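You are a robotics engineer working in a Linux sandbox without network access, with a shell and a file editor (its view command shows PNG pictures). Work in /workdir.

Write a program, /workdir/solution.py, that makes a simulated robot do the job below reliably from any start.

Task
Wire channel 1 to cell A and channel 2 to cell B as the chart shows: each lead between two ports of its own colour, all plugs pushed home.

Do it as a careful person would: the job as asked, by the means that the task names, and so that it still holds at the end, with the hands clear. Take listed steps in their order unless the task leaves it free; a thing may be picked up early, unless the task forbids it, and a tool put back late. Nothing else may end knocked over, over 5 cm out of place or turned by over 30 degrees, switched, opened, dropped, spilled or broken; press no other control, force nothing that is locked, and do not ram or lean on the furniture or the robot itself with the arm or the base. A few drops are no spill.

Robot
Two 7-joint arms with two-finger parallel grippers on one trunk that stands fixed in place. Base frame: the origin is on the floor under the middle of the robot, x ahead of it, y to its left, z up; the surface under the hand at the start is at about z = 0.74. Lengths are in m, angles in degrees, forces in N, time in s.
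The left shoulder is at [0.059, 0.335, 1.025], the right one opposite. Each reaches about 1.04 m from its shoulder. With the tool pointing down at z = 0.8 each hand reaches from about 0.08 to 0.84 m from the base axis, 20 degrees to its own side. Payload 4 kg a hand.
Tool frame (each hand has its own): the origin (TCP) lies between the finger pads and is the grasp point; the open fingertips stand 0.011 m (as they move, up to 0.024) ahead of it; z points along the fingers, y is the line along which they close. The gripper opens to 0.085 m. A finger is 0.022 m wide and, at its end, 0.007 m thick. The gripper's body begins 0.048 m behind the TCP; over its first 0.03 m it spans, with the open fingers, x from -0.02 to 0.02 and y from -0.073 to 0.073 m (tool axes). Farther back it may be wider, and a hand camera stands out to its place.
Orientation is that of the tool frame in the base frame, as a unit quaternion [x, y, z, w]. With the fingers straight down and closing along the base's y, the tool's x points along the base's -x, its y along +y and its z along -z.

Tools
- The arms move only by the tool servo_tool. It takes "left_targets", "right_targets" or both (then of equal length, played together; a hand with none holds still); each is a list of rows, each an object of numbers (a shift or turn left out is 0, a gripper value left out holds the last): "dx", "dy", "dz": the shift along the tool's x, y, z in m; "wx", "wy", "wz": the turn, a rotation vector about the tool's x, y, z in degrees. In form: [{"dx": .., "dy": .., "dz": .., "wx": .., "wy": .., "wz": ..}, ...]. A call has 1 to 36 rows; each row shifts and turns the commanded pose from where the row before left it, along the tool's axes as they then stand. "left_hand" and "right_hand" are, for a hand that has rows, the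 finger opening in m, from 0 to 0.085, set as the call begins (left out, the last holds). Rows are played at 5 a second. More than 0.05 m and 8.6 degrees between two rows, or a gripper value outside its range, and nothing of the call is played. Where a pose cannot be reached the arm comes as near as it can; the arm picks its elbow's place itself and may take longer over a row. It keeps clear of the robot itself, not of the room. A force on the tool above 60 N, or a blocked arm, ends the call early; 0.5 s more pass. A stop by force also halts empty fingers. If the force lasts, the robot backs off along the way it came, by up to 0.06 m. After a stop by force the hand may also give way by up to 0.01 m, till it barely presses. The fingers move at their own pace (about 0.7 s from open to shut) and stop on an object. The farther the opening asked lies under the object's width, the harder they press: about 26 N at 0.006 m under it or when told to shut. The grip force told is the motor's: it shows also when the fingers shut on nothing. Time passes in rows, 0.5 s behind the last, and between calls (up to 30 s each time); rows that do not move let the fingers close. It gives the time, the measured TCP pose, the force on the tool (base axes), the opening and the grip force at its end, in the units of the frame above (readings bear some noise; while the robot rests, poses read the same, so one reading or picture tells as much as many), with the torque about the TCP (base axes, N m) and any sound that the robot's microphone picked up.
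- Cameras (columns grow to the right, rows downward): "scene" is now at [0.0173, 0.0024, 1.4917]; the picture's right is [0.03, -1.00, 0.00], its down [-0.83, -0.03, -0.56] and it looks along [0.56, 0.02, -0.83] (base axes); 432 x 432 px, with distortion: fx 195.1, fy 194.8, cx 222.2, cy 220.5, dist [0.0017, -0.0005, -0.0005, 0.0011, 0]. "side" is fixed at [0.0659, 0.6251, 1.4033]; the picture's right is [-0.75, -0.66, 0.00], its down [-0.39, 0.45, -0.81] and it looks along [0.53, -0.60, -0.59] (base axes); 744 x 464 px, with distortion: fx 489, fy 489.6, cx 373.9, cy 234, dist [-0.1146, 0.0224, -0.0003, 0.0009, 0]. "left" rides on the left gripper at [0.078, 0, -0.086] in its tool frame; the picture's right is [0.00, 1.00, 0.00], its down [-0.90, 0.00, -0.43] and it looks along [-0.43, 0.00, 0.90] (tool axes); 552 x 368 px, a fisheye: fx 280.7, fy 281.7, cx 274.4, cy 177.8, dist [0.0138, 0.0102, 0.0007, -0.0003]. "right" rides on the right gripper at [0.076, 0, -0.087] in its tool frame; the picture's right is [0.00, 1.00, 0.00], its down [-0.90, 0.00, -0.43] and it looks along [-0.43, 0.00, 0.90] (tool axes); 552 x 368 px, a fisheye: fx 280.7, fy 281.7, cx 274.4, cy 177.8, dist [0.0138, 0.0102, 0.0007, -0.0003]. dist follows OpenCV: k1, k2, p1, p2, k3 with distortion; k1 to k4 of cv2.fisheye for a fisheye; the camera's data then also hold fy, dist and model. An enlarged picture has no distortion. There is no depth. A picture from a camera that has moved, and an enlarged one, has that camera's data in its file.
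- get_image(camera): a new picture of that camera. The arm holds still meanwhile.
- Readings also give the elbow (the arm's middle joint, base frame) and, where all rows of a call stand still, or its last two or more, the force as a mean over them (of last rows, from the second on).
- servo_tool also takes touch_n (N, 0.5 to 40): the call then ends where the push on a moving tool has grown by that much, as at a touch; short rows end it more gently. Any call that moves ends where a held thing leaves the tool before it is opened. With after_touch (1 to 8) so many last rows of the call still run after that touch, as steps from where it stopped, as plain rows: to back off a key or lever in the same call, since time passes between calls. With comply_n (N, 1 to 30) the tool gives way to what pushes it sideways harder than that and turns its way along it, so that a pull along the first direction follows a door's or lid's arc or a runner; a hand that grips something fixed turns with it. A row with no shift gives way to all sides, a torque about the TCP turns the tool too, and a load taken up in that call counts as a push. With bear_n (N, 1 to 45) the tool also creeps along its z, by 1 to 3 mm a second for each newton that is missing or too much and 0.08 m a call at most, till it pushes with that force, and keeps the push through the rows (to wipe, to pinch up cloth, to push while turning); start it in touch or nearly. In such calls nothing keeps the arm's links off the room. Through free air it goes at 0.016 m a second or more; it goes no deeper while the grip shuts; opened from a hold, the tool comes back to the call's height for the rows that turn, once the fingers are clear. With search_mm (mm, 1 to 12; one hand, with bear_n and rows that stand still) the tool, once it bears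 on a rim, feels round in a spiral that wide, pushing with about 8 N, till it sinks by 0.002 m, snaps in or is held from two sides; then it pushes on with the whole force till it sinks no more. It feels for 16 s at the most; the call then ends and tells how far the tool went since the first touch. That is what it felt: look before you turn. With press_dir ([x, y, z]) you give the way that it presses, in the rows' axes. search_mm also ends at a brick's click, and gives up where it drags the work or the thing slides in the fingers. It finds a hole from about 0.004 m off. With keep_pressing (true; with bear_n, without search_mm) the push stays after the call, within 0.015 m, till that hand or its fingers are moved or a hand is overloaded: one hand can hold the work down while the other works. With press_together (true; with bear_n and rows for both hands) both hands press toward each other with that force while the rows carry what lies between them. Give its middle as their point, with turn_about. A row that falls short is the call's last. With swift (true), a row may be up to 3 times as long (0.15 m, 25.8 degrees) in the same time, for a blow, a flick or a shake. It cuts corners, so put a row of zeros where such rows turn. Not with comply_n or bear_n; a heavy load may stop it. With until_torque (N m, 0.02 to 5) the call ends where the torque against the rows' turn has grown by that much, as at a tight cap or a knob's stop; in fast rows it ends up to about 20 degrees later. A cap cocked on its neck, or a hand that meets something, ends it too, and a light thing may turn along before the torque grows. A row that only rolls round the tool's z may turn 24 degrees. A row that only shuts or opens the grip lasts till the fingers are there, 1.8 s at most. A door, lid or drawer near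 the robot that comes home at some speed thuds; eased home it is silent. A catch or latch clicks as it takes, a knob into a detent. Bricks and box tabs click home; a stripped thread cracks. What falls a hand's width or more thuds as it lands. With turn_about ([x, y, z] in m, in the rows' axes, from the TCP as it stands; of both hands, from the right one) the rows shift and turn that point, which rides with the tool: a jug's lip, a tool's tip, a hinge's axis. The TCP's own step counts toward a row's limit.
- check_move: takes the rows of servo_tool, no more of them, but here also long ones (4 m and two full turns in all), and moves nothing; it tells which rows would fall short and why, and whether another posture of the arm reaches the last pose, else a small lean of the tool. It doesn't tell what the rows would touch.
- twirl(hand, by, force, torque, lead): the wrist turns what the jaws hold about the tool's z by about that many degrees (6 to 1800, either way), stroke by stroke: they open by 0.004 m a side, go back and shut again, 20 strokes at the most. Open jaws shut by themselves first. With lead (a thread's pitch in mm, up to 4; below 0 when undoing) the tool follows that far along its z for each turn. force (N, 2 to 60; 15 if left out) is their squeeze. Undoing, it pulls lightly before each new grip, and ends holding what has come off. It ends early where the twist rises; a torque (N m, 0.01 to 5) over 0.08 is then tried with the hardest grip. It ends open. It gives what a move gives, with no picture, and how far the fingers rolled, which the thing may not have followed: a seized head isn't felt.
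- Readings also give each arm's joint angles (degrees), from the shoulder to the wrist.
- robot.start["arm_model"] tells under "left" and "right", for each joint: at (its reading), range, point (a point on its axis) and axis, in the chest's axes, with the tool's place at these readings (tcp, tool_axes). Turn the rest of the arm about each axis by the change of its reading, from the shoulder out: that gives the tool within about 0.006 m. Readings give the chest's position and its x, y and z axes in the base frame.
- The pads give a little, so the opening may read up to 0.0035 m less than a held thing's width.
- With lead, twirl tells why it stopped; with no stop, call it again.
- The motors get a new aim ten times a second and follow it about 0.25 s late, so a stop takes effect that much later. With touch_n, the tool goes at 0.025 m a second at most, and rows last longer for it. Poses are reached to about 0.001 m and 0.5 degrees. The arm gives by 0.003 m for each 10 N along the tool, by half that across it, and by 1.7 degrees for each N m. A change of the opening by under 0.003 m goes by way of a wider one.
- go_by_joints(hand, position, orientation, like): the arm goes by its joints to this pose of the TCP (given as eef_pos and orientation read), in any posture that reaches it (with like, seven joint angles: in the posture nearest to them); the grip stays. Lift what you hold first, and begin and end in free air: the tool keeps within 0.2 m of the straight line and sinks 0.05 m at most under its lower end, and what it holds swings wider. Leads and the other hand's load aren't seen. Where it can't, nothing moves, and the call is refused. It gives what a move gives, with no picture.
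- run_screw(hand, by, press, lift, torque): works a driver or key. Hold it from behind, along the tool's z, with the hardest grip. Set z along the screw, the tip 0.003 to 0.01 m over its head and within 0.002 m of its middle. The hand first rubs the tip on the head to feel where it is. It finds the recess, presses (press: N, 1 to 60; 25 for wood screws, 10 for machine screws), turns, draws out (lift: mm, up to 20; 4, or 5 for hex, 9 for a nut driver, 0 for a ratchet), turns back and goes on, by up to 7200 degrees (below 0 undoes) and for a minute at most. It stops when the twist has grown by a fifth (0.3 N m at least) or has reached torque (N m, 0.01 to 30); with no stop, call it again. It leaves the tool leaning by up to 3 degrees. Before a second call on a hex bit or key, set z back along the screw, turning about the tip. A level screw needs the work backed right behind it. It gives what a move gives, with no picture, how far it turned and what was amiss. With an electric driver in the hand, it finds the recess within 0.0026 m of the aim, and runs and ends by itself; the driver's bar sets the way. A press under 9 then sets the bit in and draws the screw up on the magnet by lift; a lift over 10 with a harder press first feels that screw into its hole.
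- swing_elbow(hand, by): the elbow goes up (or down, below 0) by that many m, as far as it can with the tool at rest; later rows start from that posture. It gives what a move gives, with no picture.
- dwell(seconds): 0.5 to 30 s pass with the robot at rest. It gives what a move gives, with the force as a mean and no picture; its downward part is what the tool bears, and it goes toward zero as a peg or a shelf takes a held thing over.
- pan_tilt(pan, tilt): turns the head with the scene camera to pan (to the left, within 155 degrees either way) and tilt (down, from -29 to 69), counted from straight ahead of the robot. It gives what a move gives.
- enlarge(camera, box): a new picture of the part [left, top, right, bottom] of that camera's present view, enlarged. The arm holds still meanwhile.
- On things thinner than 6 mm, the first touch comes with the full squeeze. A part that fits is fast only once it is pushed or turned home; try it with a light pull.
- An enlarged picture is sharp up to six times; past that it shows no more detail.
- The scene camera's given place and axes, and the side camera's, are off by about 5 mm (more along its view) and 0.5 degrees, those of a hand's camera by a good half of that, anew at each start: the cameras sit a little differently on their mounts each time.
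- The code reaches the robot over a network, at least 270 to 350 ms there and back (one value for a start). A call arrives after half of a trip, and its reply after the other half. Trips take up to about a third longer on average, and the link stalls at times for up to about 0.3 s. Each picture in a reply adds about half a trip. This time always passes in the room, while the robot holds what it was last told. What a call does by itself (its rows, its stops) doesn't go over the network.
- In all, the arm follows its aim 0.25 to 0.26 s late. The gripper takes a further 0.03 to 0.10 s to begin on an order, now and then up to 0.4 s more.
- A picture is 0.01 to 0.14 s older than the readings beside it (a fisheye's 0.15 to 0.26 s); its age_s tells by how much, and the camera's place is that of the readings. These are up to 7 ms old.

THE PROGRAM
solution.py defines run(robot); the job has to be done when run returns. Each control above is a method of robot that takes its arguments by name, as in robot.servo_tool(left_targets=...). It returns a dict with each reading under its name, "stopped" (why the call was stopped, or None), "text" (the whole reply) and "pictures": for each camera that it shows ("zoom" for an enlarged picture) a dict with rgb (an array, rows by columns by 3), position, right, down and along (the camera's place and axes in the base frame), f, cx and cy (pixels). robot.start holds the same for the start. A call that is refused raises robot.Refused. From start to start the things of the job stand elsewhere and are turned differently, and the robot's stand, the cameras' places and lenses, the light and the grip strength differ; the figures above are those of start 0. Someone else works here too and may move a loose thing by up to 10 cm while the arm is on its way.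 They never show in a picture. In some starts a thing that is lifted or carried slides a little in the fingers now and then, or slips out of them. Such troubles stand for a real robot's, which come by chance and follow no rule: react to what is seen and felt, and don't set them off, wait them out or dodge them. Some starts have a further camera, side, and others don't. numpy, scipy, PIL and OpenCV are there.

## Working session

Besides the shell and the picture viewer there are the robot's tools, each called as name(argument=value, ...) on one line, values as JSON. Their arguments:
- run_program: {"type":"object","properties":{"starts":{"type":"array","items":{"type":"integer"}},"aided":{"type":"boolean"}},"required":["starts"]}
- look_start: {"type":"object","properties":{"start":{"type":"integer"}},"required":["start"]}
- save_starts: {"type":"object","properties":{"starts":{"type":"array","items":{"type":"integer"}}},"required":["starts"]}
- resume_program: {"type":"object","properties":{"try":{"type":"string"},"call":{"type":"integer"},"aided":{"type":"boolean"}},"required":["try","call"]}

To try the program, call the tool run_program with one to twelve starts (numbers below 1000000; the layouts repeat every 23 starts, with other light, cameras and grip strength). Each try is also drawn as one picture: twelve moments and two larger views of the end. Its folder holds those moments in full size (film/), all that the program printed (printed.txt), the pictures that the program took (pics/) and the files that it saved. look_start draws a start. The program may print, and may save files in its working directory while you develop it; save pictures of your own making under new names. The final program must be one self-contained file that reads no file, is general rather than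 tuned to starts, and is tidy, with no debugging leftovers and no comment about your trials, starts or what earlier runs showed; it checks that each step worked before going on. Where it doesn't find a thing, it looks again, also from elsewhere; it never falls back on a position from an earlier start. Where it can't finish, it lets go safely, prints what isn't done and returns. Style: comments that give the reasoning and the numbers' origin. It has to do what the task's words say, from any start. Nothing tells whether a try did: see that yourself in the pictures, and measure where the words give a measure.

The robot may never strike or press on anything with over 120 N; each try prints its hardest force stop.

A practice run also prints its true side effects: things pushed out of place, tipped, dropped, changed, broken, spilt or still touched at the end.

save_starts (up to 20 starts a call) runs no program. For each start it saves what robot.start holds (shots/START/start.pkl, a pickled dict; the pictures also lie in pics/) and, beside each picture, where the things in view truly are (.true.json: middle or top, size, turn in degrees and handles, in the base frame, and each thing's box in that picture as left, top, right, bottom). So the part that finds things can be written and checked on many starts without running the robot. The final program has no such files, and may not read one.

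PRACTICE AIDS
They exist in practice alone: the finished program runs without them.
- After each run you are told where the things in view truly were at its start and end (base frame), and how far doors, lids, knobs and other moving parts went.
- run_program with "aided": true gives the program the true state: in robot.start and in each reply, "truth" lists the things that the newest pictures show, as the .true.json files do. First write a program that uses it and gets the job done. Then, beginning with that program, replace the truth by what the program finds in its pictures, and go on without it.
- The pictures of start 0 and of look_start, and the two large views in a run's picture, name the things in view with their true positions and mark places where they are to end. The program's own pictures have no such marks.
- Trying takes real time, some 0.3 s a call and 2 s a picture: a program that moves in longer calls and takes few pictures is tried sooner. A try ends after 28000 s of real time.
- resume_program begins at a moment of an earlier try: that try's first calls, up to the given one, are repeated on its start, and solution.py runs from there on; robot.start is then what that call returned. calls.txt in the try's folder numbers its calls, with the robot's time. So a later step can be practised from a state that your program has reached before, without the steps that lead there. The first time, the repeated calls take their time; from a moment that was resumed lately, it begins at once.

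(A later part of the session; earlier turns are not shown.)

View /workdir/dev/m.png

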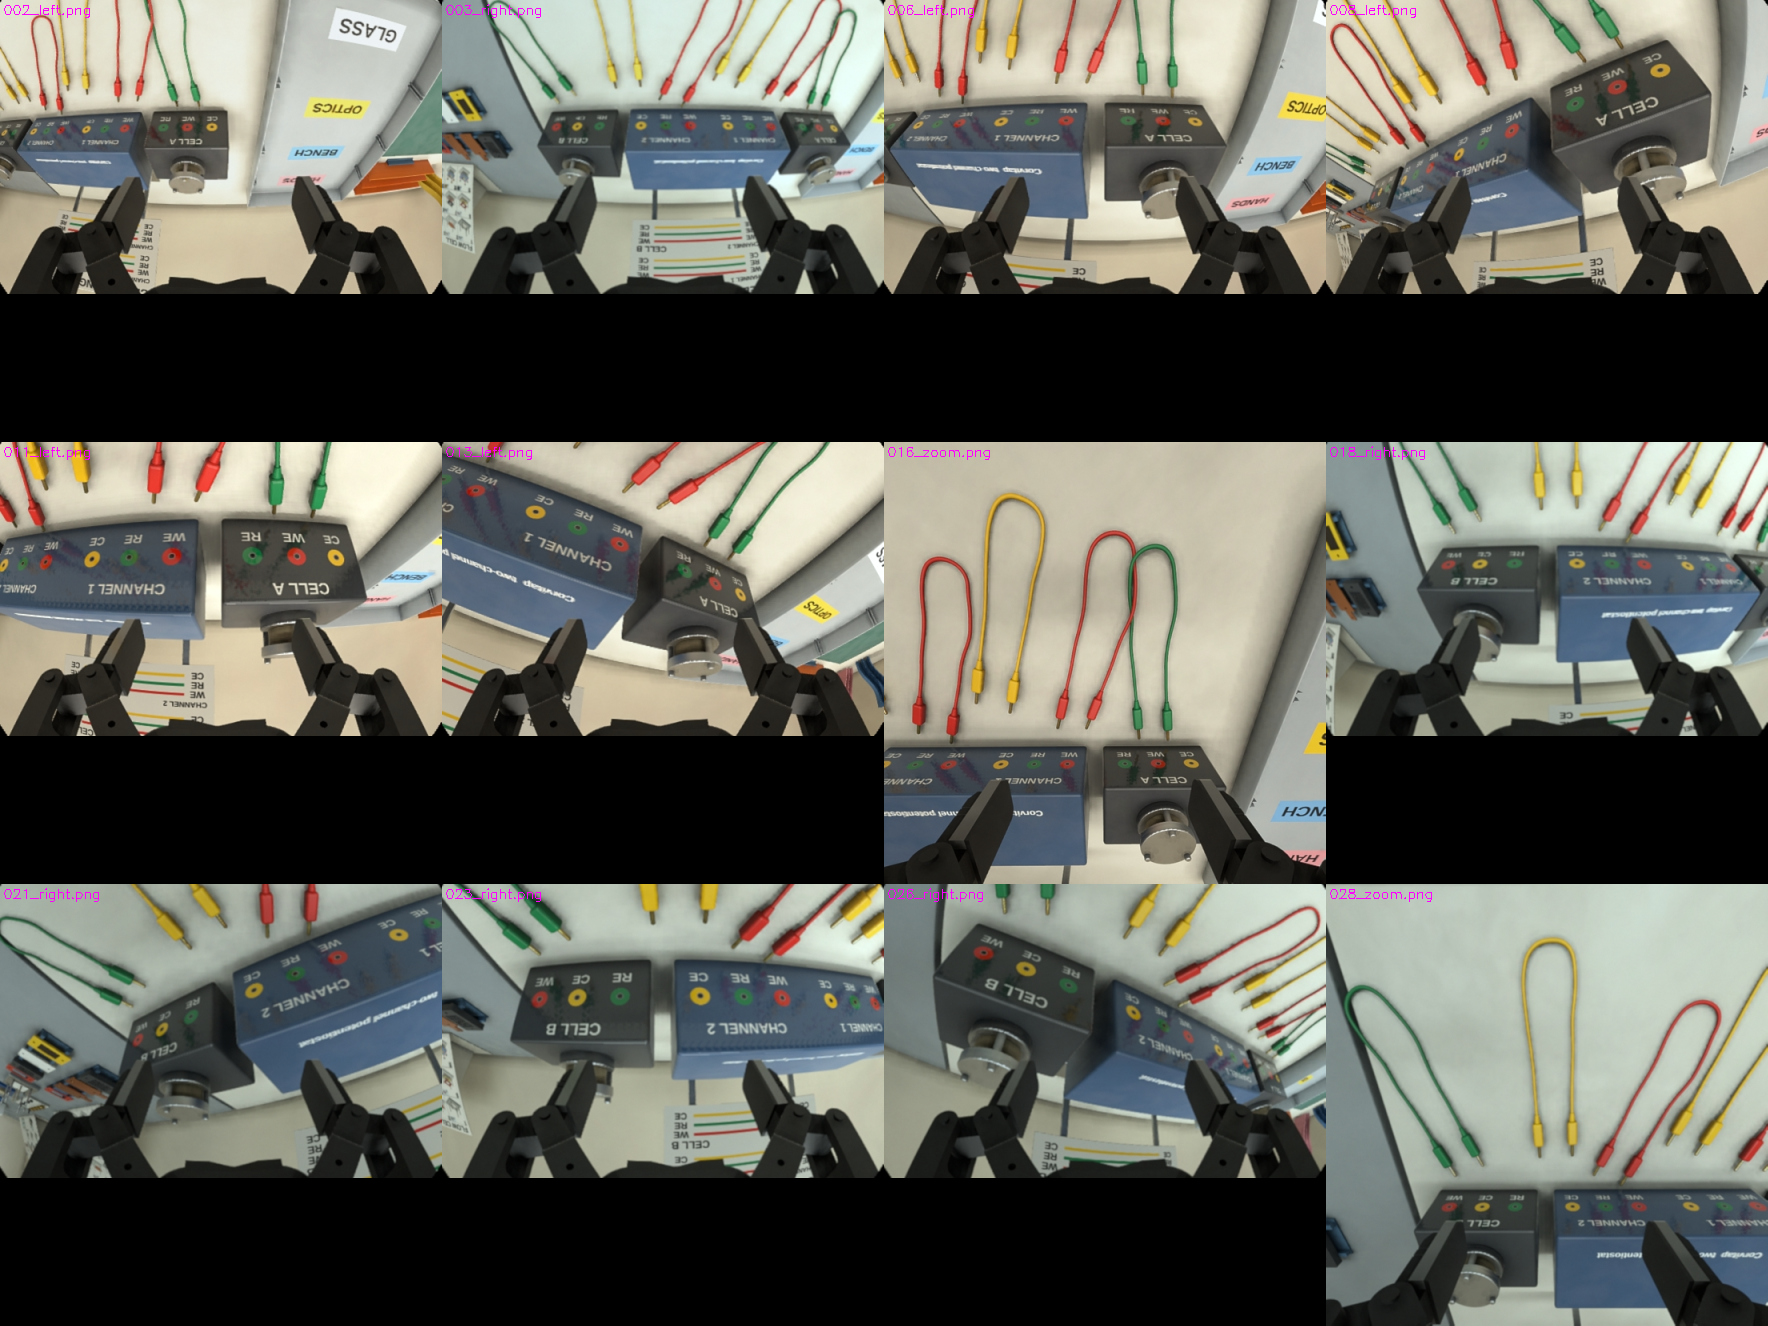

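```bash
cd /workdir/dev
cat > p1_base.py <<'E'
"""Wires channel 1 to cell A and channel 2 to cell B with six banana patch leads.

The chart joins WE to WE (red), RE to RE (green) and CE to CE (yellow). Seen from the robot the
ports stand in one row: cell A, channel 1, channel 2, cell B. The left hand serves the left six
ports and the right hand the right six.

The program measures the ports, and with them how each hand camera sits on its mount. Then, for
every plug, it surveys the table anew in stereo, follows the cables to see which plugs belong
together, chooses a plug and a free grasp, and feels the plug into its port until it snaps home.
Lengths are in metres, angles in degrees, forces in newtons.
"""
import itertools
from dataclasses import dataclass, field

import cv2
import numpy as np
from scipy.optimize import least_squares
from scipy.spatial.transform import Rotation

HANDS = ("left", "right")
SIDE = {"left": 1, "right": -1}
UP = np.array([0.0, 0.0, 1.0])

# The equipment, measured in close pictures.
TABLE_Z = 0.74
PORT_Z = TABLE_Z + 0.045
BOX_TOP_Z = TABLE_Z + 0.097
CELL_TOP_Z = TABLE_Z + 0.135
RING_RADIUS = 0.009
PORT_PITCH = 0.042
# Middles of the four port triples, to the left of the row's middle; only a guide for finding them.
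TRIPLE_OFFSETS = np.array([0.2325, 0.0755, -0.0755, -0.2325])
PLUG_WIDTH = 0.012
BODY_LENGTH = 0.030
PIN_LENGTH = 0.016
SLEEVE_LENGTH = 0.011
CABLE_RADIUS = 0.0018
CABLE_LENGTH = 0.33
# From the middle of a plug's body to the tip of its pin, and back to where its cable starts.
TIP_AHEAD = BODY_LENGTH / 2 + PIN_LENGTH
TAIL_BEHIND = BODY_LENGTH / 2 + SLEEVE_LENGTH

# Hue and its tolerance after white balance. Brass pins count as yellow.
HUES = {"red": (1, 17), "green": (148, 30), "yellow": (45, 13)}
COLOURS = tuple(HUES)

# The hand: nominal camera place in the tool frame, its lean from the tool's z, and how far the
# nearly shut fingertips stand ahead of the TCP.
CAMERA_IN_TOOL = np.array([0.077, 0.0, -0.0866])
CAMERA_LEAN = 25.5
FINGER_AHEAD = 0.024
FINGER_WIDTH = 0.022
WIDE_OPEN = 0.085

# Parts of a hand camera's picture. Enlarged pictures are sharper and free of distortion.
WIDE_BOX = [96, 0, 456, 240]
HOVER_BOX = [176, 50, 376, 250]
GRIP_BOX = [211, 160, 341, 290]


def unit(vector):
    return vector / np.linalg.norm(vector, axis=-1, keepdims=True)


def rot(axis, degrees):
    return Rotation.from_euler(axis, degrees, degrees=True).as_matrix()


def heading(yaw):
    return np.array([np.cos(np.radians(yaw)), np.sin(np.radians(yaw)), 0.0])


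def yaw_of(direction):
    return float(np.degrees(np.arctan2(direction[1], direction[0])))


def wrap(degrees):
    return (degrees + 180) % 360 - 180


def tool_axes(yaw, tilt):
    """The tool pointing down, leant by `tilt` so that the fingers point a little toward `yaw`."""
    return rot("z", yaw) @ rot("y", 180 - tilt)


def camera_pose(place, axes):
    """The tool pose that puts the hand camera at `place`."""
    return place - axes @ CAMERA_IN_TOOL, axes


class GiveUp(Exception):
    """The job cannot go on; the message says why."""


# ------------------------------------------------------------------------------------ pictures

class View:
    """An enlarged picture of a hand camera: pinhole geometry and colour classes."""

    def __init__(self, picture, white, mount):
        rgb = np.asarray(picture["rgb"], np.float32)
        self.focal = float(picture["f"])
        self.centre = np.array([picture["cx"], picture["cy"]], float)
        self.told_origin = np.array(picture["position"], float)
        told = np.array([picture["right"], picture["down"], picture["along"]], float).T
        self.told_axes = Rotation.from_matrix(told).as_matrix()
        self.remount(mount)

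        if white is None:
            # The bench is the brightest grey thing in a wide picture, so it shows the colour cast.
            darkest = rgb.min(axis=2)
            white = np.median(rgb[darkest >= np.percentile(darkest, 80)], axis=0)
        self.white = white
        balanced = cv2.GaussianBlur(rgb, (0, 0), 0.6) / white
        hue, saturation, self.value = cv2.split(cv2.cvtColor(balanced, cv2.COLOR_RGB2HSV))
        self.chroma = saturation * self.value
        # A pixel half covered by a lead has a saturation near 0.3; the chroma term drops dark noise.
        vivid = np.clip((saturation - 0.18) / 0.24, 0, 1) * np.clip((self.chroma - 0.04) / 0.04, 0, 1)
        self.cover = {colour: vivid * (np.abs(wrap(hue - middle)) < spread)
                      for colour, (middle, spread) in HUES.items()}

    def remount(self, mount):
        """Corrects the told pose by a shift and a rotation vector, both in the camera's axes."""
        self.origin = self.told_origin + self.told_axes @ mount[:3]
        self.axes = self.told_axes @ Rotation.from_rotvec(mount[3:]).as_matrix()

    def project(self, points):
        local = (points - self.origin) @ self.axes
        return local[..., :2] / np.maximum(local[..., 2:], 1e-3) * self.focal + self.centre

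    def scale(self, point):
        """Pixels per metre at a point."""
        return self.focal / max((point - self.origin) @ self.axes[:, 2], 1e-3)

    def ray(self, pixel):
        return unit(self.axes @ np.append((pixel - self.centre) / self.focal, 1.0))

    def shows(self, point, margin=0):
        pixel = self.project(point)
        return bool(np.all(pixel > margin) and np.all(pixel < np.array(self.value.shape[::-1]) - margin))

    def rectify(self, image, corner, right, down, size):
        """Resamples `image` on the world grid corner + column * right + row * down."""
        lens = np.array([[self.focal, 0, self.centre[0]], [0, self.focal, self.centre[1]], [0, 0, 1]])
        homography = lens @ self.axes.T @ np.column_stack([right, down, corner - self.origin])
        return cv2.warpPerspective(image, homography, size, flags=cv2.INTER_LINEAR | cv2.WARP_INVERSE_MAP)


# -------------------------------------------------------------------------------------- motion

def rows_along(pose, waypoints, counts):
    """Servo rows that lead from `pose` through the waypoints, each leg in `count` equal rows."""
    place, axes = pose
    rows = []
    for (goal, goal_axes), count in zip(waypoints, counts):
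        shift = (goal - place) / count
        turn = Rotation.from_matrix(axes.T @ goal_axes).as_rotvec(degrees=True) / count
        for _ in range(count):
            values = np.concatenate([axes.T @ shift, turn])
            rows.append(dict(zip(("dx", "dy", "dz", "wx", "wy", "wz"), map(float, values))))
            axes = axes @ Rotation.from_rotvec(turn, degrees=True).as_matrix()
        place = goal
    return rows


def row_counts(pose, waypoints, step):
    """Rows needed for each leg; 7 degrees a row stays under the servo's limit of 8.6."""
    counts = []
    for (place, axes), (goal, goal_axes) in zip([pose] + waypoints, waypoints):
        angle = np.degrees(Rotation.from_matrix(axes.T @ goal_axes).magnitude())
        counts.append(int(max(1, np.ceil(np.linalg.norm(goal - place) / step), np.ceil(angle / 7))))
    return counts


class Rig:
    """The robot's hands and their cameras."""

    STILL = {"dx": 0.0}
    MOST_ROWS = 36

    def __init__(self, robot):
        self.robot = robot
        self.reading = robot.start
        self.white = dict.fromkeys(HANDS)
        self.mount = {hand: np.zeros(6) for hand in HANDS}

    def pose(self, hand):
        return (np.array(self.reading[hand + "_eef_pos"]),
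                Rotation.from_quat(self.reading[hand + "_orientation"]).as_matrix())

    def force(self, hand):
        return np.array(self.reading[hand + "_wrist_force"])

    def opening(self, hand):
        return self.reading[hand + "_gripper_width"]

    def servo(self, rows, **options):
        """Plays rows ({hand: rows}), in several calls if need be. False if it was stopped."""
        for first in range(0, len(next(iter(rows.values()))), self.MOST_ROWS):
            targets = {hand + "_targets": part[first:first + self.MOST_ROWS] for hand, part in rows.items()}
            self.reading = self.robot.servo_tool(**targets, **options)
            if self.reading["stopped"]:
                return False
        return True

    def move(self, paths, step=0.04, grip=None, rest=1, **options):
        """Leads hands through waypoints ({hand: [(place, axes), ...]}, of equal number) together."""
        counts = np.max([row_counts(self.pose(hand), path, step) for hand, path in paths.items()], axis=0)
        rows = {hand: rows_along(self.pose(hand), path, counts) + [self.STILL] * rest
                for hand, path in paths.items()}
        if grip is not None:
            options.update({hand + "_hand": grip for hand in paths})
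        return self.servo(rows, **options)

    def settle(self, hand, goal, within):
        """Joint friction leaves a move up to 2 mm short; small extra moves take that out."""
        for _ in range(3):
            if np.linalg.norm(self.pose(hand)[0] - goal[0]) > within:
                self.move({hand: [goal]})

    def grip(self, hand, opening):
        self.servo({hand: [self.STILL] * 3}, **{hand + "_hand": opening})

    def look(self, hand, box):
        picture = self.robot.enlarge(camera=hand, box=box)["pictures"]["zoom"]
        view = View(picture, self.white[hand], self.mount[hand])
        self.white[hand] = view.white
        return view
E
cat > p2_ports.py <<'E'


# --------------------------------------------------------------------------------------- ports

@dataclass(eq=False)
class Port:
    name: str
    hand: str
    colour: str
    place: np.ndarray
    inward: np.ndarray


@dataclass
class Row:
    """The line of the ports: its middle and the direction into the boxes."""
    middle: np.ndarray
    yaw: float

    def at(self, before, left, z):
        """The point that lies `before` the boxes' faces and `left` of the row's middle."""
        place = self.middle - before * heading(self.yaw) + left * heading(self.yaw + 90)
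        return np.array([place[0], place[1], z])

    def before(self, points):
        return (self.middle - points) @ heading(self.yaw)

    def left(self, points):
        return (points - self.middle) @ heading(self.yaw + 90)

    def rest_pose(self, hand):
        """High up and out to the hand's own side, clear of the other hand's work."""
        return self.at(0.18, 0.42 * SIDE[hand], TABLE_Z + 0.29), tool_axes(self.yaw, 0)


def triple(middle, yaw):
    """The three ports about a middle one, from left to right."""
    return middle + np.outer([PORT_PITCH, 0, -PORT_PITCH], heading(yaw + 90))


def ring_blobs(view):
    """Places at port height of coloured blobs that have a ring's size and a dark surround."""
    places = []
    for colour in COLOURS:
        count, labels, stats, centres = cv2.connectedComponentsWithStats(np.uint8(view.cover[colour] > 0.5))
        for label in range(1, count):
            left, top, wide, high, area = stats[label]
            ray = view.ray(centres[label])
            if ray[2] > -0.15:
                continue
            place = view.origin + ray * (PORT_Z - view.origin[2]) / ray[2]
            across = 2 * RING_RADIUS * view.scale(place)
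            around = np.s_[max(top - 4, 0):top + high + 4, max(left - 4, 0):left + wide + 4]
            if (0.65 * across < max(wide, high) < 1.6 * across and area > 0.2 * across ** 2
                    and np.median(view.value[around][labels[around] != label]) < 0.6):
                places.append(place)
    return places


def fit_row(blobs):
    """The row of twelve ports that explains most blobs, and about how many ports it meets."""
    offsets = np.add.outer(TRIPLE_OFFSETS, [PORT_PITCH, 0, -PORT_PITCH]).ravel()
    best = (None, 0.0)
    for first, second in itertools.combinations(blobs, 2):
        span = first - second
        if np.linalg.norm(span) < 0.15 or abs(span[0]) > abs(span[1]):
            continue
        left = unit(span) * np.sign(span[1])
        for offset in offsets:
            ports = first + np.outer(offsets - offset, left)
            miss = np.linalg.norm(ports[:, None] - np.array(blobs), axis=2).min(axis=1)
            met = np.maximum(0, 1 - (miss / 0.018) ** 2).sum()
            if met > best[1]:
                best = (Row(ports.mean(axis=0), yaw_of(left) - 90), met)
    return best


def find_row(rig):
    """Looks ahead with both hands, then from other places, until the row is plain."""
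    blobs = []
    for ahead, aside, tilt in ((0.50, 0.17, 25), (0.56, 0.25, 22), (0.44, 0.15, 12), (0.50, 0.36, 25)):
        rig.move({hand: [(np.array([ahead, aside * SIDE[hand], TABLE_Z + 0.30]), tool_axes(0, tilt))]
                  for hand in HANDS}, grip=WIDE_OPEN, rest=2)
        for hand in HANDS:
            blobs += ring_blobs(rig.look(hand, WIDE_BOX))
        row, met = fit_row(blobs)
        # Half the row, shifted onto the other half, meets up to nine ports; so ask for more.
        if met > 9.5:
            return row
    raise GiveUp("the row of ports was not found")


def ring_in(view, guess, yaw):
    """Colour and pixel of the ring near `guess`, from its outline on the box's face, or None."""
    reach, grain = 0.022, 0.0004
    size = int(2 * reach / grain)
    right, down = grain * heading(yaw - 90), -grain * UP
    corner = guess - size / 2 * (right + down)
    chroma = view.rectify(view.chroma, corner, right, down, (size, size))
    for colour in COLOURS:
        mask = view.rectify(view.cover[colour], corner, right, down, (size, size)) > 0.5
        if mask.sum() * grain ** 2 < RING_RADIUS ** 2:
            continue
        # Reflections on the glossy face have the rings' hues but are much dimmer.
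        mask &= chroma > 0.55 * np.percentile(chroma[mask], 75)
        for outline in cv2.findContours(np.uint8(mask), cv2.RETR_EXTERNAL, cv2.CHAIN_APPROX_NONE)[0]:
            if len(outline) < 60:
                continue
            (column, line), diameters, _ = cv2.fitEllipse(outline)
            radii = np.array(diameters) * grain / 2
            fill = cv2.contourArea(outline) * grain ** 2 / (np.pi * radii.prod())
            if np.abs(radii - RING_RADIUS).max() < 0.0013 and abs(fill - 1) < 0.03:
                return colour, view.project(corner + column * right + line * down)
    return None


def adjust(views, middles, yaw):
    """Fits the camera's mounting error and two port triples to the rings seen in `views`.

    Returns the mounting error, the triples' middles, the row's yaw, the colours seen at each of
    the six ports and the mean miss in pixels.
    """
    guesses = np.concatenate([triple(middle, yaw) for middle in middles])
    seen = [(view, index, *ring) for view in views for index, guess in enumerate(guesses)
            if (ring := ring_in(view, guess, yaw))]

    def misses(x):
        for view in views:
            view.remount(x[:6])
        ports = np.concatenate([triple(np.append(xy, PORT_Z), x[10]) for xy in x[6:10].reshape(2, 2)])
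        # The mount is told to about 3 mm and 0.3 degrees, a ring found to about 0.2 pixels.
        return np.concatenate([view.project(ports[index]) - pixel for view, index, _, pixel in seen]
                              + [0.2 * x[:3] / 0.003, 0.2 * x[3:6] / 0.005])

    fit = least_squares(misses, np.concatenate([np.zeros(6), middles[:, :2].ravel(), [yaw]]),
                        x_scale=[0.001] * 10 + [0.1], loss="soft_l1", f_scale=0.4)
    colours = [[colour for _, at, colour, _ in seen if at == index] for index in range(6)]
    middles = np.column_stack([fit.x[6:10].reshape(2, 2), [PORT_Z] * 2])
    return fit.x[:6], middles, fit.x[10], colours, np.abs(misses(fit.x)).mean()


def measure_ports(rig, row, hand):
    """Finds the hand's six ports and calibrates its camera on them.

    The told camera pose is several millimetres off, more than a pin has room in its hole. That
    error turns with the hand while the ports stay put, so views from several sides separate them.
    """
    names = ("cell A", "channel 1") if hand == "left" else ("channel 2", "cell B")
    offsets = TRIPLE_OFFSETS[:2] if hand == "left" else TRIPLE_OFFSETS[2:]
    middles, yaw = np.array([row.at(0, offset, PORT_Z) for offset in offsets]), row.yaw
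    other = HANDS[hand == "left"]
    # Turn of the hand, its tilt, and the camera's elevation and distance as seen from the ports.
    stands = [(0, 10, 58, 0.27), (-28, 25, 44, 0.24), (0, 42, 28, 0.22), (28, 25, 44, 0.24),
              (14, 35, 36, 0.22), (-14, 18, 50, 0.23), (-18, 38, 32, 0.23)]
    views = []
    for turn, tilt, elevation, distance in stands:
        back = UP * np.sin(np.radians(elevation)) - heading(yaw + turn) * np.cos(np.radians(elevation))
        stand = camera_pose(middles.mean(axis=0) + distance * back, tool_axes(yaw + turn, tilt))
        rig.move({hand: [stand], other: [row.rest_pose(other)]}, rest=2)
        views.append(rig.look(hand, WIDE_BOX))
        if len(views) < 4:
            continue
        # The second pass looks for the rings again where the first one put them.
        for _ in range(2):
            rig.mount[hand], middles, yaw, seen, miss = adjust(views, middles, yaw)
        colours = [max(COLOURS, key=votes.count) for votes in seen]
        if (miss < 0.4 and sum(map(len, seen)) >= 18 and all(seen)
                and set(colours[:3]) == set(colours[3:]) == set(COLOURS)):
            places = np.concatenate([triple(middle, yaw) for middle in middles])
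            return [Port(f"{colour} port of {names[index // 3]}", hand, colour, place, heading(yaw))
                    for index, (colour, place) in enumerate(zip(colours, places))]
    raise GiveUp(f"the ports of {names[0]} and {names[1]} could not be measured")


def find_ports(rig):
    row = find_row(rig)
    ports = [port for hand in HANDS for port in measure_ports(rig, row, hand)]
    middle = np.mean([port.place for port in ports], axis=0)
    return Row(middle, yaw_of(ports[0].place - ports[-1].place) - 90), ports
E
cat > rec.py <<'E'


_plain_run = run


def run(robot):
    import pickle, time
    log = []

    class Rec:
        start = robot.start
        Refused = robot.Refused

        def __getattr__(self, name):
            def call(**kw):
                t0 = time.process_time()
                out = getattr(robot, name)(**kw)
                small = dict(out)
                if "pictures" in small:
                    small["pictures"] = {c: {k: (cv2.imencode(".png", np.asarray(v))[1] if k == "rgb" else v) for k, v in p.items()} for c, p in out["pictures"].items()}
                log.append((name, kw, small, t0))
                return out
            return call
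    try:
        _plain_run(Rec())
    finally:
        pickle.dump(({k: v for k, v in robot.start.items() if k != "pictures"}, log), open("log.pkl", "wb"))
E
cat > gather.py <<'E'
def survey_views(rig,row):
    views=[]
    for before,left in ((0.21,0.08),(0.11,0.0),(0.21,-0.08)):
        z=TABLE_Z+0.36
        tilt=np.degrees(np.arctan2(before,z-PORT_Z))-CAMERA_LEAN-3
        axes=rot('z',row.yaw)@rot('x',-100*left)@tool_axes(0,tilt)
        rig.move({h:[camera_pose(row.at(before,0.16*SIDE[h]+left,z),axes)] for h in HANDS},grip=WIDE_OPEN,rest=2)
        views+=[rig.look(h,WIDE_BOX) for h in HANDS]
    return views
def run(robot):
    rig=Rig(robot); row,ports=find_ports(rig)
    print(row.middle.round(4),round(row.yaw,2),[ (rig.mount[h][:3]*1000).round(1) for h in HANDS],rig.reading['t'])
    survey_views(rig,row)
    if row.middle[1]>0.04 and row.middle[0]<0.63:
        for w in ([(row.at(0.1,0.1,0.77),tool_axes(-120,20))],[(row.at(0.3,0.3,0.77),tool_axes(0,30))],[(row.at(0.1,0.1,0.77),tool_axes(0,20))]):
            o=robot.check_move(left_targets=rows_along(rig.pose('left'),w,[1])); print({k:v for k,v in o.items() if k!='truth'})
E
cat p1_base.py p2_ports.py gather.py rec.py > ../solution.py
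```

```text
(no output)
```

run_program(starts=[0,7,8,17,18,20], aided=true)

```text
start 0: the program ran to its end; ended at 41 s after 31 calls; force stops 0; side effects: none; picture: runs/007_start0/film.png
truly, at the start (base frame, m): red patch lead middle [0.456, -0.055, 0.745]; red banana plug middle [0.536, 0.013, 0.746], turned -64.0 degrees; red banana plug middle [0.56, -0.005, 0.746], turned -57.0 degrees; green patch lead middle [0.45, 0.352, 0.743]; green banana plug middle [0.562, 0.341, 0.746], turned -107.0 degrees; green banana plug middle [0.55, 0.301, 0.746], turned -107.0 degrees; yellow patch lead middle [0.459, -0.068, 0.743]; yellow banana plug middle [0.581, -0.082, 0.746], turned -100.0 degrees; yellow banana plug middle [0.547, -0.117, 0.746], turned -99.0 degrees; red patch lead middle [0.395, 0.22, 0.743]; red banana plug middle [0.509, 0.228, 0.746], turned -97.0 degrees; red banana plug middle [0.501, 0.186, 0.746], turned -95.0 degrees; green patch lead middle [0.385, -0.179, 0.743]; green banana plug middle [0.498, -0.174, 0.746], turned -99.0 degrees; green banana plug middle [0.492, -0.215, 0.746], turned -99.0 degrees; yellow patch lead middle [0.465, 0.161, 0.743]
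truly, at the end (base frame, m): red patch lead middle [0.456, -0.055, 0.745]; red banana plug middle [0.536, 0.013, 0.746], turned -64.0 degrees; red banana plug middle [0.56, -0.005, 0.746], turned -57.0 degrees; green patch lead middle [0.45, 0.352, 0.743]; green banana plug middle [0.562, 0.341, 0.746], turned -107.0 degrees; green banana plug middle [0.55, 0.301, 0.746], turned -107.0 degrees; yellow patch lead middle [0.459, -0.068, 0.743]; yellow banana plug middle [0.581, -0.082, 0.746], turned -100.0 degrees; yellow banana plug middle [0.547, -0.117, 0.746], turned -99.0 degrees; red patch lead middle [0.395, 0.22, 0.743]; red banana plug middle [0.509, 0.228, 0.746], turned -97.0 degrees; red banana plug middle [0.501, 0.186, 0.746], turned -95.0 degrees; green patch lead middle [0.385, -0.179, 0.743]; green banana plug middle [0.498, -0.174, 0.746], turned -99.0 degrees; green banana plug middle [0.492, -0.215, 0.746], turned -99.0 degrees; yellow patch lead middle [0.465, 0.161, 0.743]
[0.6197 0.046  0.785 ] -0.07 [array([1.3, 5.2, 3.1]), array([-0.2,  2.6, -3.8])] 29.4
{'stopped': None, 'text': 'left hand would fall short: row 1 (row 1: joint 7 at its end (1 is at the shoulder); short by 0.092 m and 45.0 degrees; another posture of the arm reaches the last pose)', 'left hand would fall short': 'row 1 (row 1: joint 7 at its end (1 is at the shoulder); short by 0.092 m and 45.0 degrees; another posture of the arm reaches the last pose)', 'pictures': {}}
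{'stopped': None, 'text': 'left hand would fall short: row 1 (row 1: joint 4 at its end (1 is at the shoulder); short by 0.115 m and 9.0 degrees; no clear posture reaches the last pose from here; it does with the tool turned by [-18.0, 21.0, -11.0] degrees about the base axes)', 'left hand would fall short': 'row 1 (row 1: joint 4 at its end (1 is at the shoulder); short by 0.115 m and 9.0 degrees; no clear posture reaches the last pose from here; it does with the tool turned by [-18.0, 21.0, -11.0] degrees about the base axes)', 'pictures': {}}
{'stopped': None, 'text': 'every row is in reach', 'every row is in reach': '', 'pictures': {}}

start 7: the program ran to its end; ended at 40 s after 28 calls; force stops 0; side effects: none; picture: runs/007_start7/film.png
truly, at the start (base frame, m): red patch lead middle [0.57, -0.017, 0.743]; red banana plug middle [0.676, 0.021, 0.746], turned -81.0 degrees; red banana plug middle [0.683, -0.02, 0.746], turned -81.0 degrees; green patch lead middle [0.577, 0.222, 0.743]; green banana plug middle [0.655, 0.303, 0.746], turned -58.0 degrees; green banana plug middle [0.679, 0.268, 0.746], turned -55.0 degrees; yellow patch lead middle [0.517, -0.121, 0.743]; yellow banana plug middle [0.615, -0.065, 0.746], turned -69.0 degrees; yellow banana plug middle [0.627, -0.106, 0.746], turned -74.0 degrees; red patch lead middle [0.525, 0.211, 0.745]; red banana plug middle [0.631, 0.209, 0.748], turned -104.0 degrees; red banana plug middle [0.635, 0.173, 0.746], turned -104.0 degrees; green patch lead middle [0.52, -0.202, 0.743]; green banana plug middle [0.62, -0.151, 0.746], turned -72.0 degrees; green banana plug middle [0.632, -0.189, 0.746], turned -77.0 degrees; yellow patch lead middle [0.532, 0.114, 0.743]
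truly, at the end (base frame, m): red patch lead middle [0.57, -0.017, 0.743]; red banana plug middle [0.676, 0.021, 0.746], turned -81.0 degrees; red banana plug middle [0.683, -0.02, 0.746], turned -81.0 degrees; green patch lead middle [0.577, 0.222, 0.743]; green banana plug middle [0.655, 0.303, 0.746], turned -58.0 degrees; green banana plug middle [0.679, 0.268, 0.746], turned -55.0 degrees; yellow patch lead middle [0.517, -0.121, 0.743]; yellow banana plug middle [0.615, -0.065, 0.746], turned -69.0 degrees; yellow banana plug middle [0.627, -0.106, 0.746], turned -74.0 degrees; red patch lead middle [0.525, 0.211, 0.745]; red banana plug middle [0.631, 0.209, 0.748], turned -104.0 degrees; red banana plug middle [0.635, 0.173, 0.746], turned -104.0 degrees; green patch lead middle [0.52, -0.202, 0.743]; green banana plug middle [0.62, -0.151, 0.746], turned -72.0 degrees; green banana plug middle [0.632, -0.189, 0.746], turned -77.0 degrees; yellow patch lead middle [0.532, 0.114, 0.743]
[0.7209 0.0446 0.785 ] 0.04 [array([-3.5, -0.5, -3.5]), array([-0.2, -0.6,  2.3])] 28.5

start 8: the program ran to its end; ended at 40 s after 28 calls; force stops 0; side effects: none; picture: runs/007_start8/film.png
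truly, at the start (base frame, m): red patch lead middle [0.495, -0.061, 0.743]; red banana plug middle [0.603, -0.03, 0.746], turned -85.0 degrees; red banana plug middle [0.607, -0.071, 0.746], turned -85.0 degrees; green patch lead middle [0.432, 0.151, 0.742]; green banana plug middle [0.54, 0.179, 0.746], turned -87.0 degrees; green banana plug middle [0.544, 0.137, 0.746], turned -86.0 degrees; yellow patch lead middle [0.545, -0.15, 0.743]; yellow banana plug middle [0.655, -0.124, 0.746], turned -87.0 degrees; yellow banana plug middle [0.657, -0.166, 0.746], turned -87.0 degrees; red patch lead middle [0.562, 0.188, 0.743]; red banana plug middle [0.67, 0.219, 0.746], turned -85.0 degrees; red banana plug middle [0.674, 0.177, 0.746], turned -85.0 degrees; green patch lead middle [0.557, -0.311, 0.743]; green banana plug middle [0.647, -0.243, 0.746], turned -64.0 degrees; green banana plug middle [0.666, -0.281, 0.746], turned -64.0 degrees; yellow patch lead middle [0.564, 0.116, 0.743]
truly, at the end (base frame, m): red patch lead middle [0.495, -0.061, 0.743]; red banana plug middle [0.603, -0.03, 0.746], turned -85.0 degrees; red banana plug middle [0.607, -0.071, 0.746], turned -85.0 degrees; green patch lead middle [0.432, 0.151, 0.742]; green banana plug middle [0.54, 0.179, 0.746], turned -87.0 degrees; green banana plug middle [0.544, 0.137, 0.746], turned -86.0 degrees; yellow patch lead middle [0.545, -0.15, 0.743]; yellow banana plug middle [0.655, -0.124, 0.746], turned -87.0 degrees; yellow banana plug middle [0.657, -0.166, 0.746], turned -87.0 degrees; red patch lead middle [0.562, 0.188, 0.743]; red banana plug middle [0.67, 0.219, 0.746], turned -85.0 degrees; red banana plug middle [0.674, 0.177, 0.746], turned -85.0 degrees; green patch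 lead middle [0.557, -0.311, 0.743]; green banana plug middle [0.647, -0.243, 0.746], turned -64.0 degrees; green banana plug middle [0.666, -0.281, 0.746], turned -64.0 degrees; yellow patch lead middle [0.564, 0.116, 0.743]
[ 0.7206 -0.0051  0.785 ] 0.01 [array([-4.2,  0.4, -4. ]), array([ 3.4,  5.6, -0.9])] 28.2

start 17: the program ran to its end; ended at 40 s after 28 calls; force stops 0; side effects: none; picture: runs/007_start17/film.png
truly, at the start (base frame, m): red patch lead middle [0.526, -0.12, 0.743]; red banana plug middle [0.636, -0.142, 0.746], turned -112.0 degrees; red banana plug middle [0.62, -0.181, 0.746], turned -112.0 degrees; green patch lead middle [0.52, 0.112, 0.743]; green banana plug middle [0.631, 0.142, 0.746], turned -81.0 degrees; green banana plug middle [0.629, 0.103, 0.746], turned -82.0 degrees; yellow patch lead middle [0.48, -0.25, 0.743]; yellow banana plug middle [0.589, -0.223, 0.746], turned -87.0 degrees; yellow banana plug middle [0.592, -0.265, 0.746], turned -87.0 degrees; red patch lead middle [0.508, 0.056, 0.743]; red banana plug middle [0.614, 0.045, 0.746], turned -111.0 degrees; red banana plug middle [0.613, 0.005, 0.746], turned -106.0 degrees; green patch lead middle [0.51, -0.41, 0.743]; green banana plug middle [0.606, -0.35, 0.746], turned -68.0 degrees; green banana plug middle [0.621, -0.389, 0.746], turned -68.0 degrees; yellow patch lead middle [0.479, -0.039, 0.743]
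truly, at the end (base frame, m): red patch lead middle [0.526, -0.12, 0.743]; red banana plug middle [0.636, -0.142, 0.746], turned -112.0 degrees; red banana plug middle [0.62, -0.181, 0.746], turned -112.0 degrees; green patch lead middle [0.52, 0.112, 0.743]; green banana plug middle [0.631, 0.142, 0.746], turned -81.0 degrees; green banana plug middle [0.629, 0.103, 0.746], turned -82.0 degrees; yellow patch lead middle [0.48, -0.25, 0.743]; yellow banana plug middle [0.589, -0.223, 0.746], turned -87.0 degrees; yellow banana plug middle [0.592, -0.265, 0.746], turned -87.0 degrees; red patch lead middle [0.508, 0.056, 0.743]; red banana plug middle [0.614, 0.045, 0.746], turned -111.0 degrees; red banana plug middle [0.613, 0.005, 0.746], turned -106.0 degrees; green patch lead middle [0.51, -0.41, 0.743]; green banana plug middle [0.606, -0.35, 0.746], turned -68.0 degrees; green banana plug middle [0.621, -0.389, 0.746], turned -68.0 degrees; yellow patch lead middle [0.479, -0.039, 0.743]
[ 0.6695 -0.1057  0.785 ] -0.02 [array([0.8, 1.4, 0.4]), array([-3.8,  1.1, -0.6])] 28.7

start 18: the program ran to its end; ended at 41 s after 28 calls; force stops 0; side effects: none; picture: runs/007_start18/film.png
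truly, at the start (base frame, m): red patch lead middle [0.574, -0.002, 0.743]; red banana plug middle [0.658, 0.074, 0.746], turned -57.0 degrees; red banana plug middle [0.679, 0.038, 0.746], turned -60.0 degrees; green patch lead middle [0.525, 0.274, 0.743]; green banana plug middle [0.612, 0.345, 0.746], turned -62.0 degrees; green banana plug middle [0.633, 0.308, 0.746], turned -62.0 degrees; yellow patch lead middle [0.53, -0.082, 0.746]; yellow banana plug middle [0.618, -0.01, 0.748], turned -64.0 degrees; yellow banana plug middle [0.643, -0.062, 0.746], turned -68.0 degrees; red patch lead middle [0.49, 0.227, 0.743]; red banana plug middle [0.598, 0.26, 0.746], turned -82.0 degrees; red banana plug middle [0.603, 0.218, 0.746], turned -83.0 degrees; green patch lead middle [0.586, -0.099, 0.743]; green banana plug middle [0.691, -0.14, 0.746], turned -122.0 degrees; green banana plug middle [0.669, -0.175, 0.746], turned -122.0 degrees; yellow patch lead middle [0.579, 0.185, 0.743]
truly, at the end (base frame, m): red patch lead middle [0.574, -0.002, 0.743]; red banana plug middle [0.658, 0.074, 0.746], turned -57.0 degrees; red banana plug middle [0.679, 0.038, 0.746], turned -60.0 degrees; green patch lead middle [0.525, 0.274, 0.743]; green banana plug middle [0.612, 0.345, 0.746], turned -62.0 degrees; green banana plug middle [0.633, 0.308, 0.746], turned -62.0 degrees; yellow patch lead middle [0.53, -0.082, 0.746]; yellow banana plug middle [0.618, -0.01, 0.748], turned -64.0 degrees; yellow banana plug middle [0.643, -0.062, 0.746], turned -68.0 degrees; red patch lead middle [0.49, 0.227, 0.743]; red banana plug middle [0.598, 0.26, 0.746], turned -82.0 degrees; red banana plug middle [0.603, 0.218, 0.746], turned -83.0 degrees; green patch lead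 middle [0.586, -0.099, 0.743]; green banana plug middle [0.691, -0.14, 0.746], turned -122.0 degrees; green banana plug middle [0.669, -0.175, 0.746], turned -122.0 degrees; yellow patch lead middle [0.579, 0.185, 0.743]
[0.7201 0.0942 0.785 ] -0.06 [array([0.6, 0.3, 0.4]), array([-0.1, -2.2, -3. ])] 29.3

start 20: the program ran to its end; ended at 39 s after 28 calls; force stops 0; side effects: none; picture: runs/007_start20/film.png
truly, at the start (base frame, m): red patch lead middle [0.391, -0.03, 0.744]; red banana plug middle [0.502, -0.043, 0.75], turned -111.0 degrees; red banana plug middle [0.493, -0.074, 0.746], turned -101.0 degrees; green patch lead middle [0.481, 0.287, 0.743]; green banana plug middle [0.591, 0.263, 0.746], turned -113.0 degrees; green banana plug middle [0.575, 0.225, 0.746], turned -113.0 degrees; yellow patch lead middle [0.472, -0.06, 0.743]; yellow banana plug middle [0.583, -0.055, 0.746], turned -93.0 degrees; yellow banana plug middle [0.58, -0.096, 0.746], turned -99.0 degrees; red patch lead middle [0.402, 0.161, 0.743]; red banana plug middle [0.513, 0.141, 0.746], turned -111.0 degrees; red banana plug middle [0.497, 0.101, 0.746], turned -111.0 degrees; green patch lead middle [0.435, -0.212, 0.743]; green banana plug middle [0.547, -0.226, 0.746], turned -108.0 degrees; green banana plug middle [0.533, -0.266, 0.746], turned -108.0 degrees; yellow patch lead middle [0.477, 0.014, 0.744]
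truly, at the end (base frame, m): red patch lead middle [0.391, -0.03, 0.744]; red banana plug middle [0.502, -0.043, 0.75], turned -111.0 degrees; red banana plug middle [0.493, -0.074, 0.746], turned -101.0 degrees; green patch lead middle [0.481, 0.287, 0.743]; green banana plug middle [0.591, 0.263, 0.746], turned -113.0 degrees; green banana plug middle [0.575, 0.225, 0.746], turned -113.0 degrees; yellow patch lead middle [0.472, -0.06, 0.743]; yellow banana plug middle [0.583, -0.055, 0.746], turned -93.0 degrees; yellow banana plug middle [0.58, -0.096, 0.746], turned -99.0 degrees; red patch lead middle [0.402, 0.161, 0.743]; red banana plug middle [0.513, 0.141, 0.746], turned -111.0 degrees; red banana plug middle [0.497, 0.101, 0.746], turned -111.0 degrees; green patch lead middle [0.435, -0.212, 0.743]; green banana plug middle [0.547, -0.226, 0.746], turned -108.0 degrees; green banana plug middle [0.533, -0.266, 0.746], turned -108.0 degrees; yellow patch lead middle [0.477, 0.014, 0.744]
[ 0.6196 -0.0051  0.785 ] 0.0 [array([ 0.9,  0.8, -2.3]), array([1.7, 2.7, 2.1])] 29.1
```

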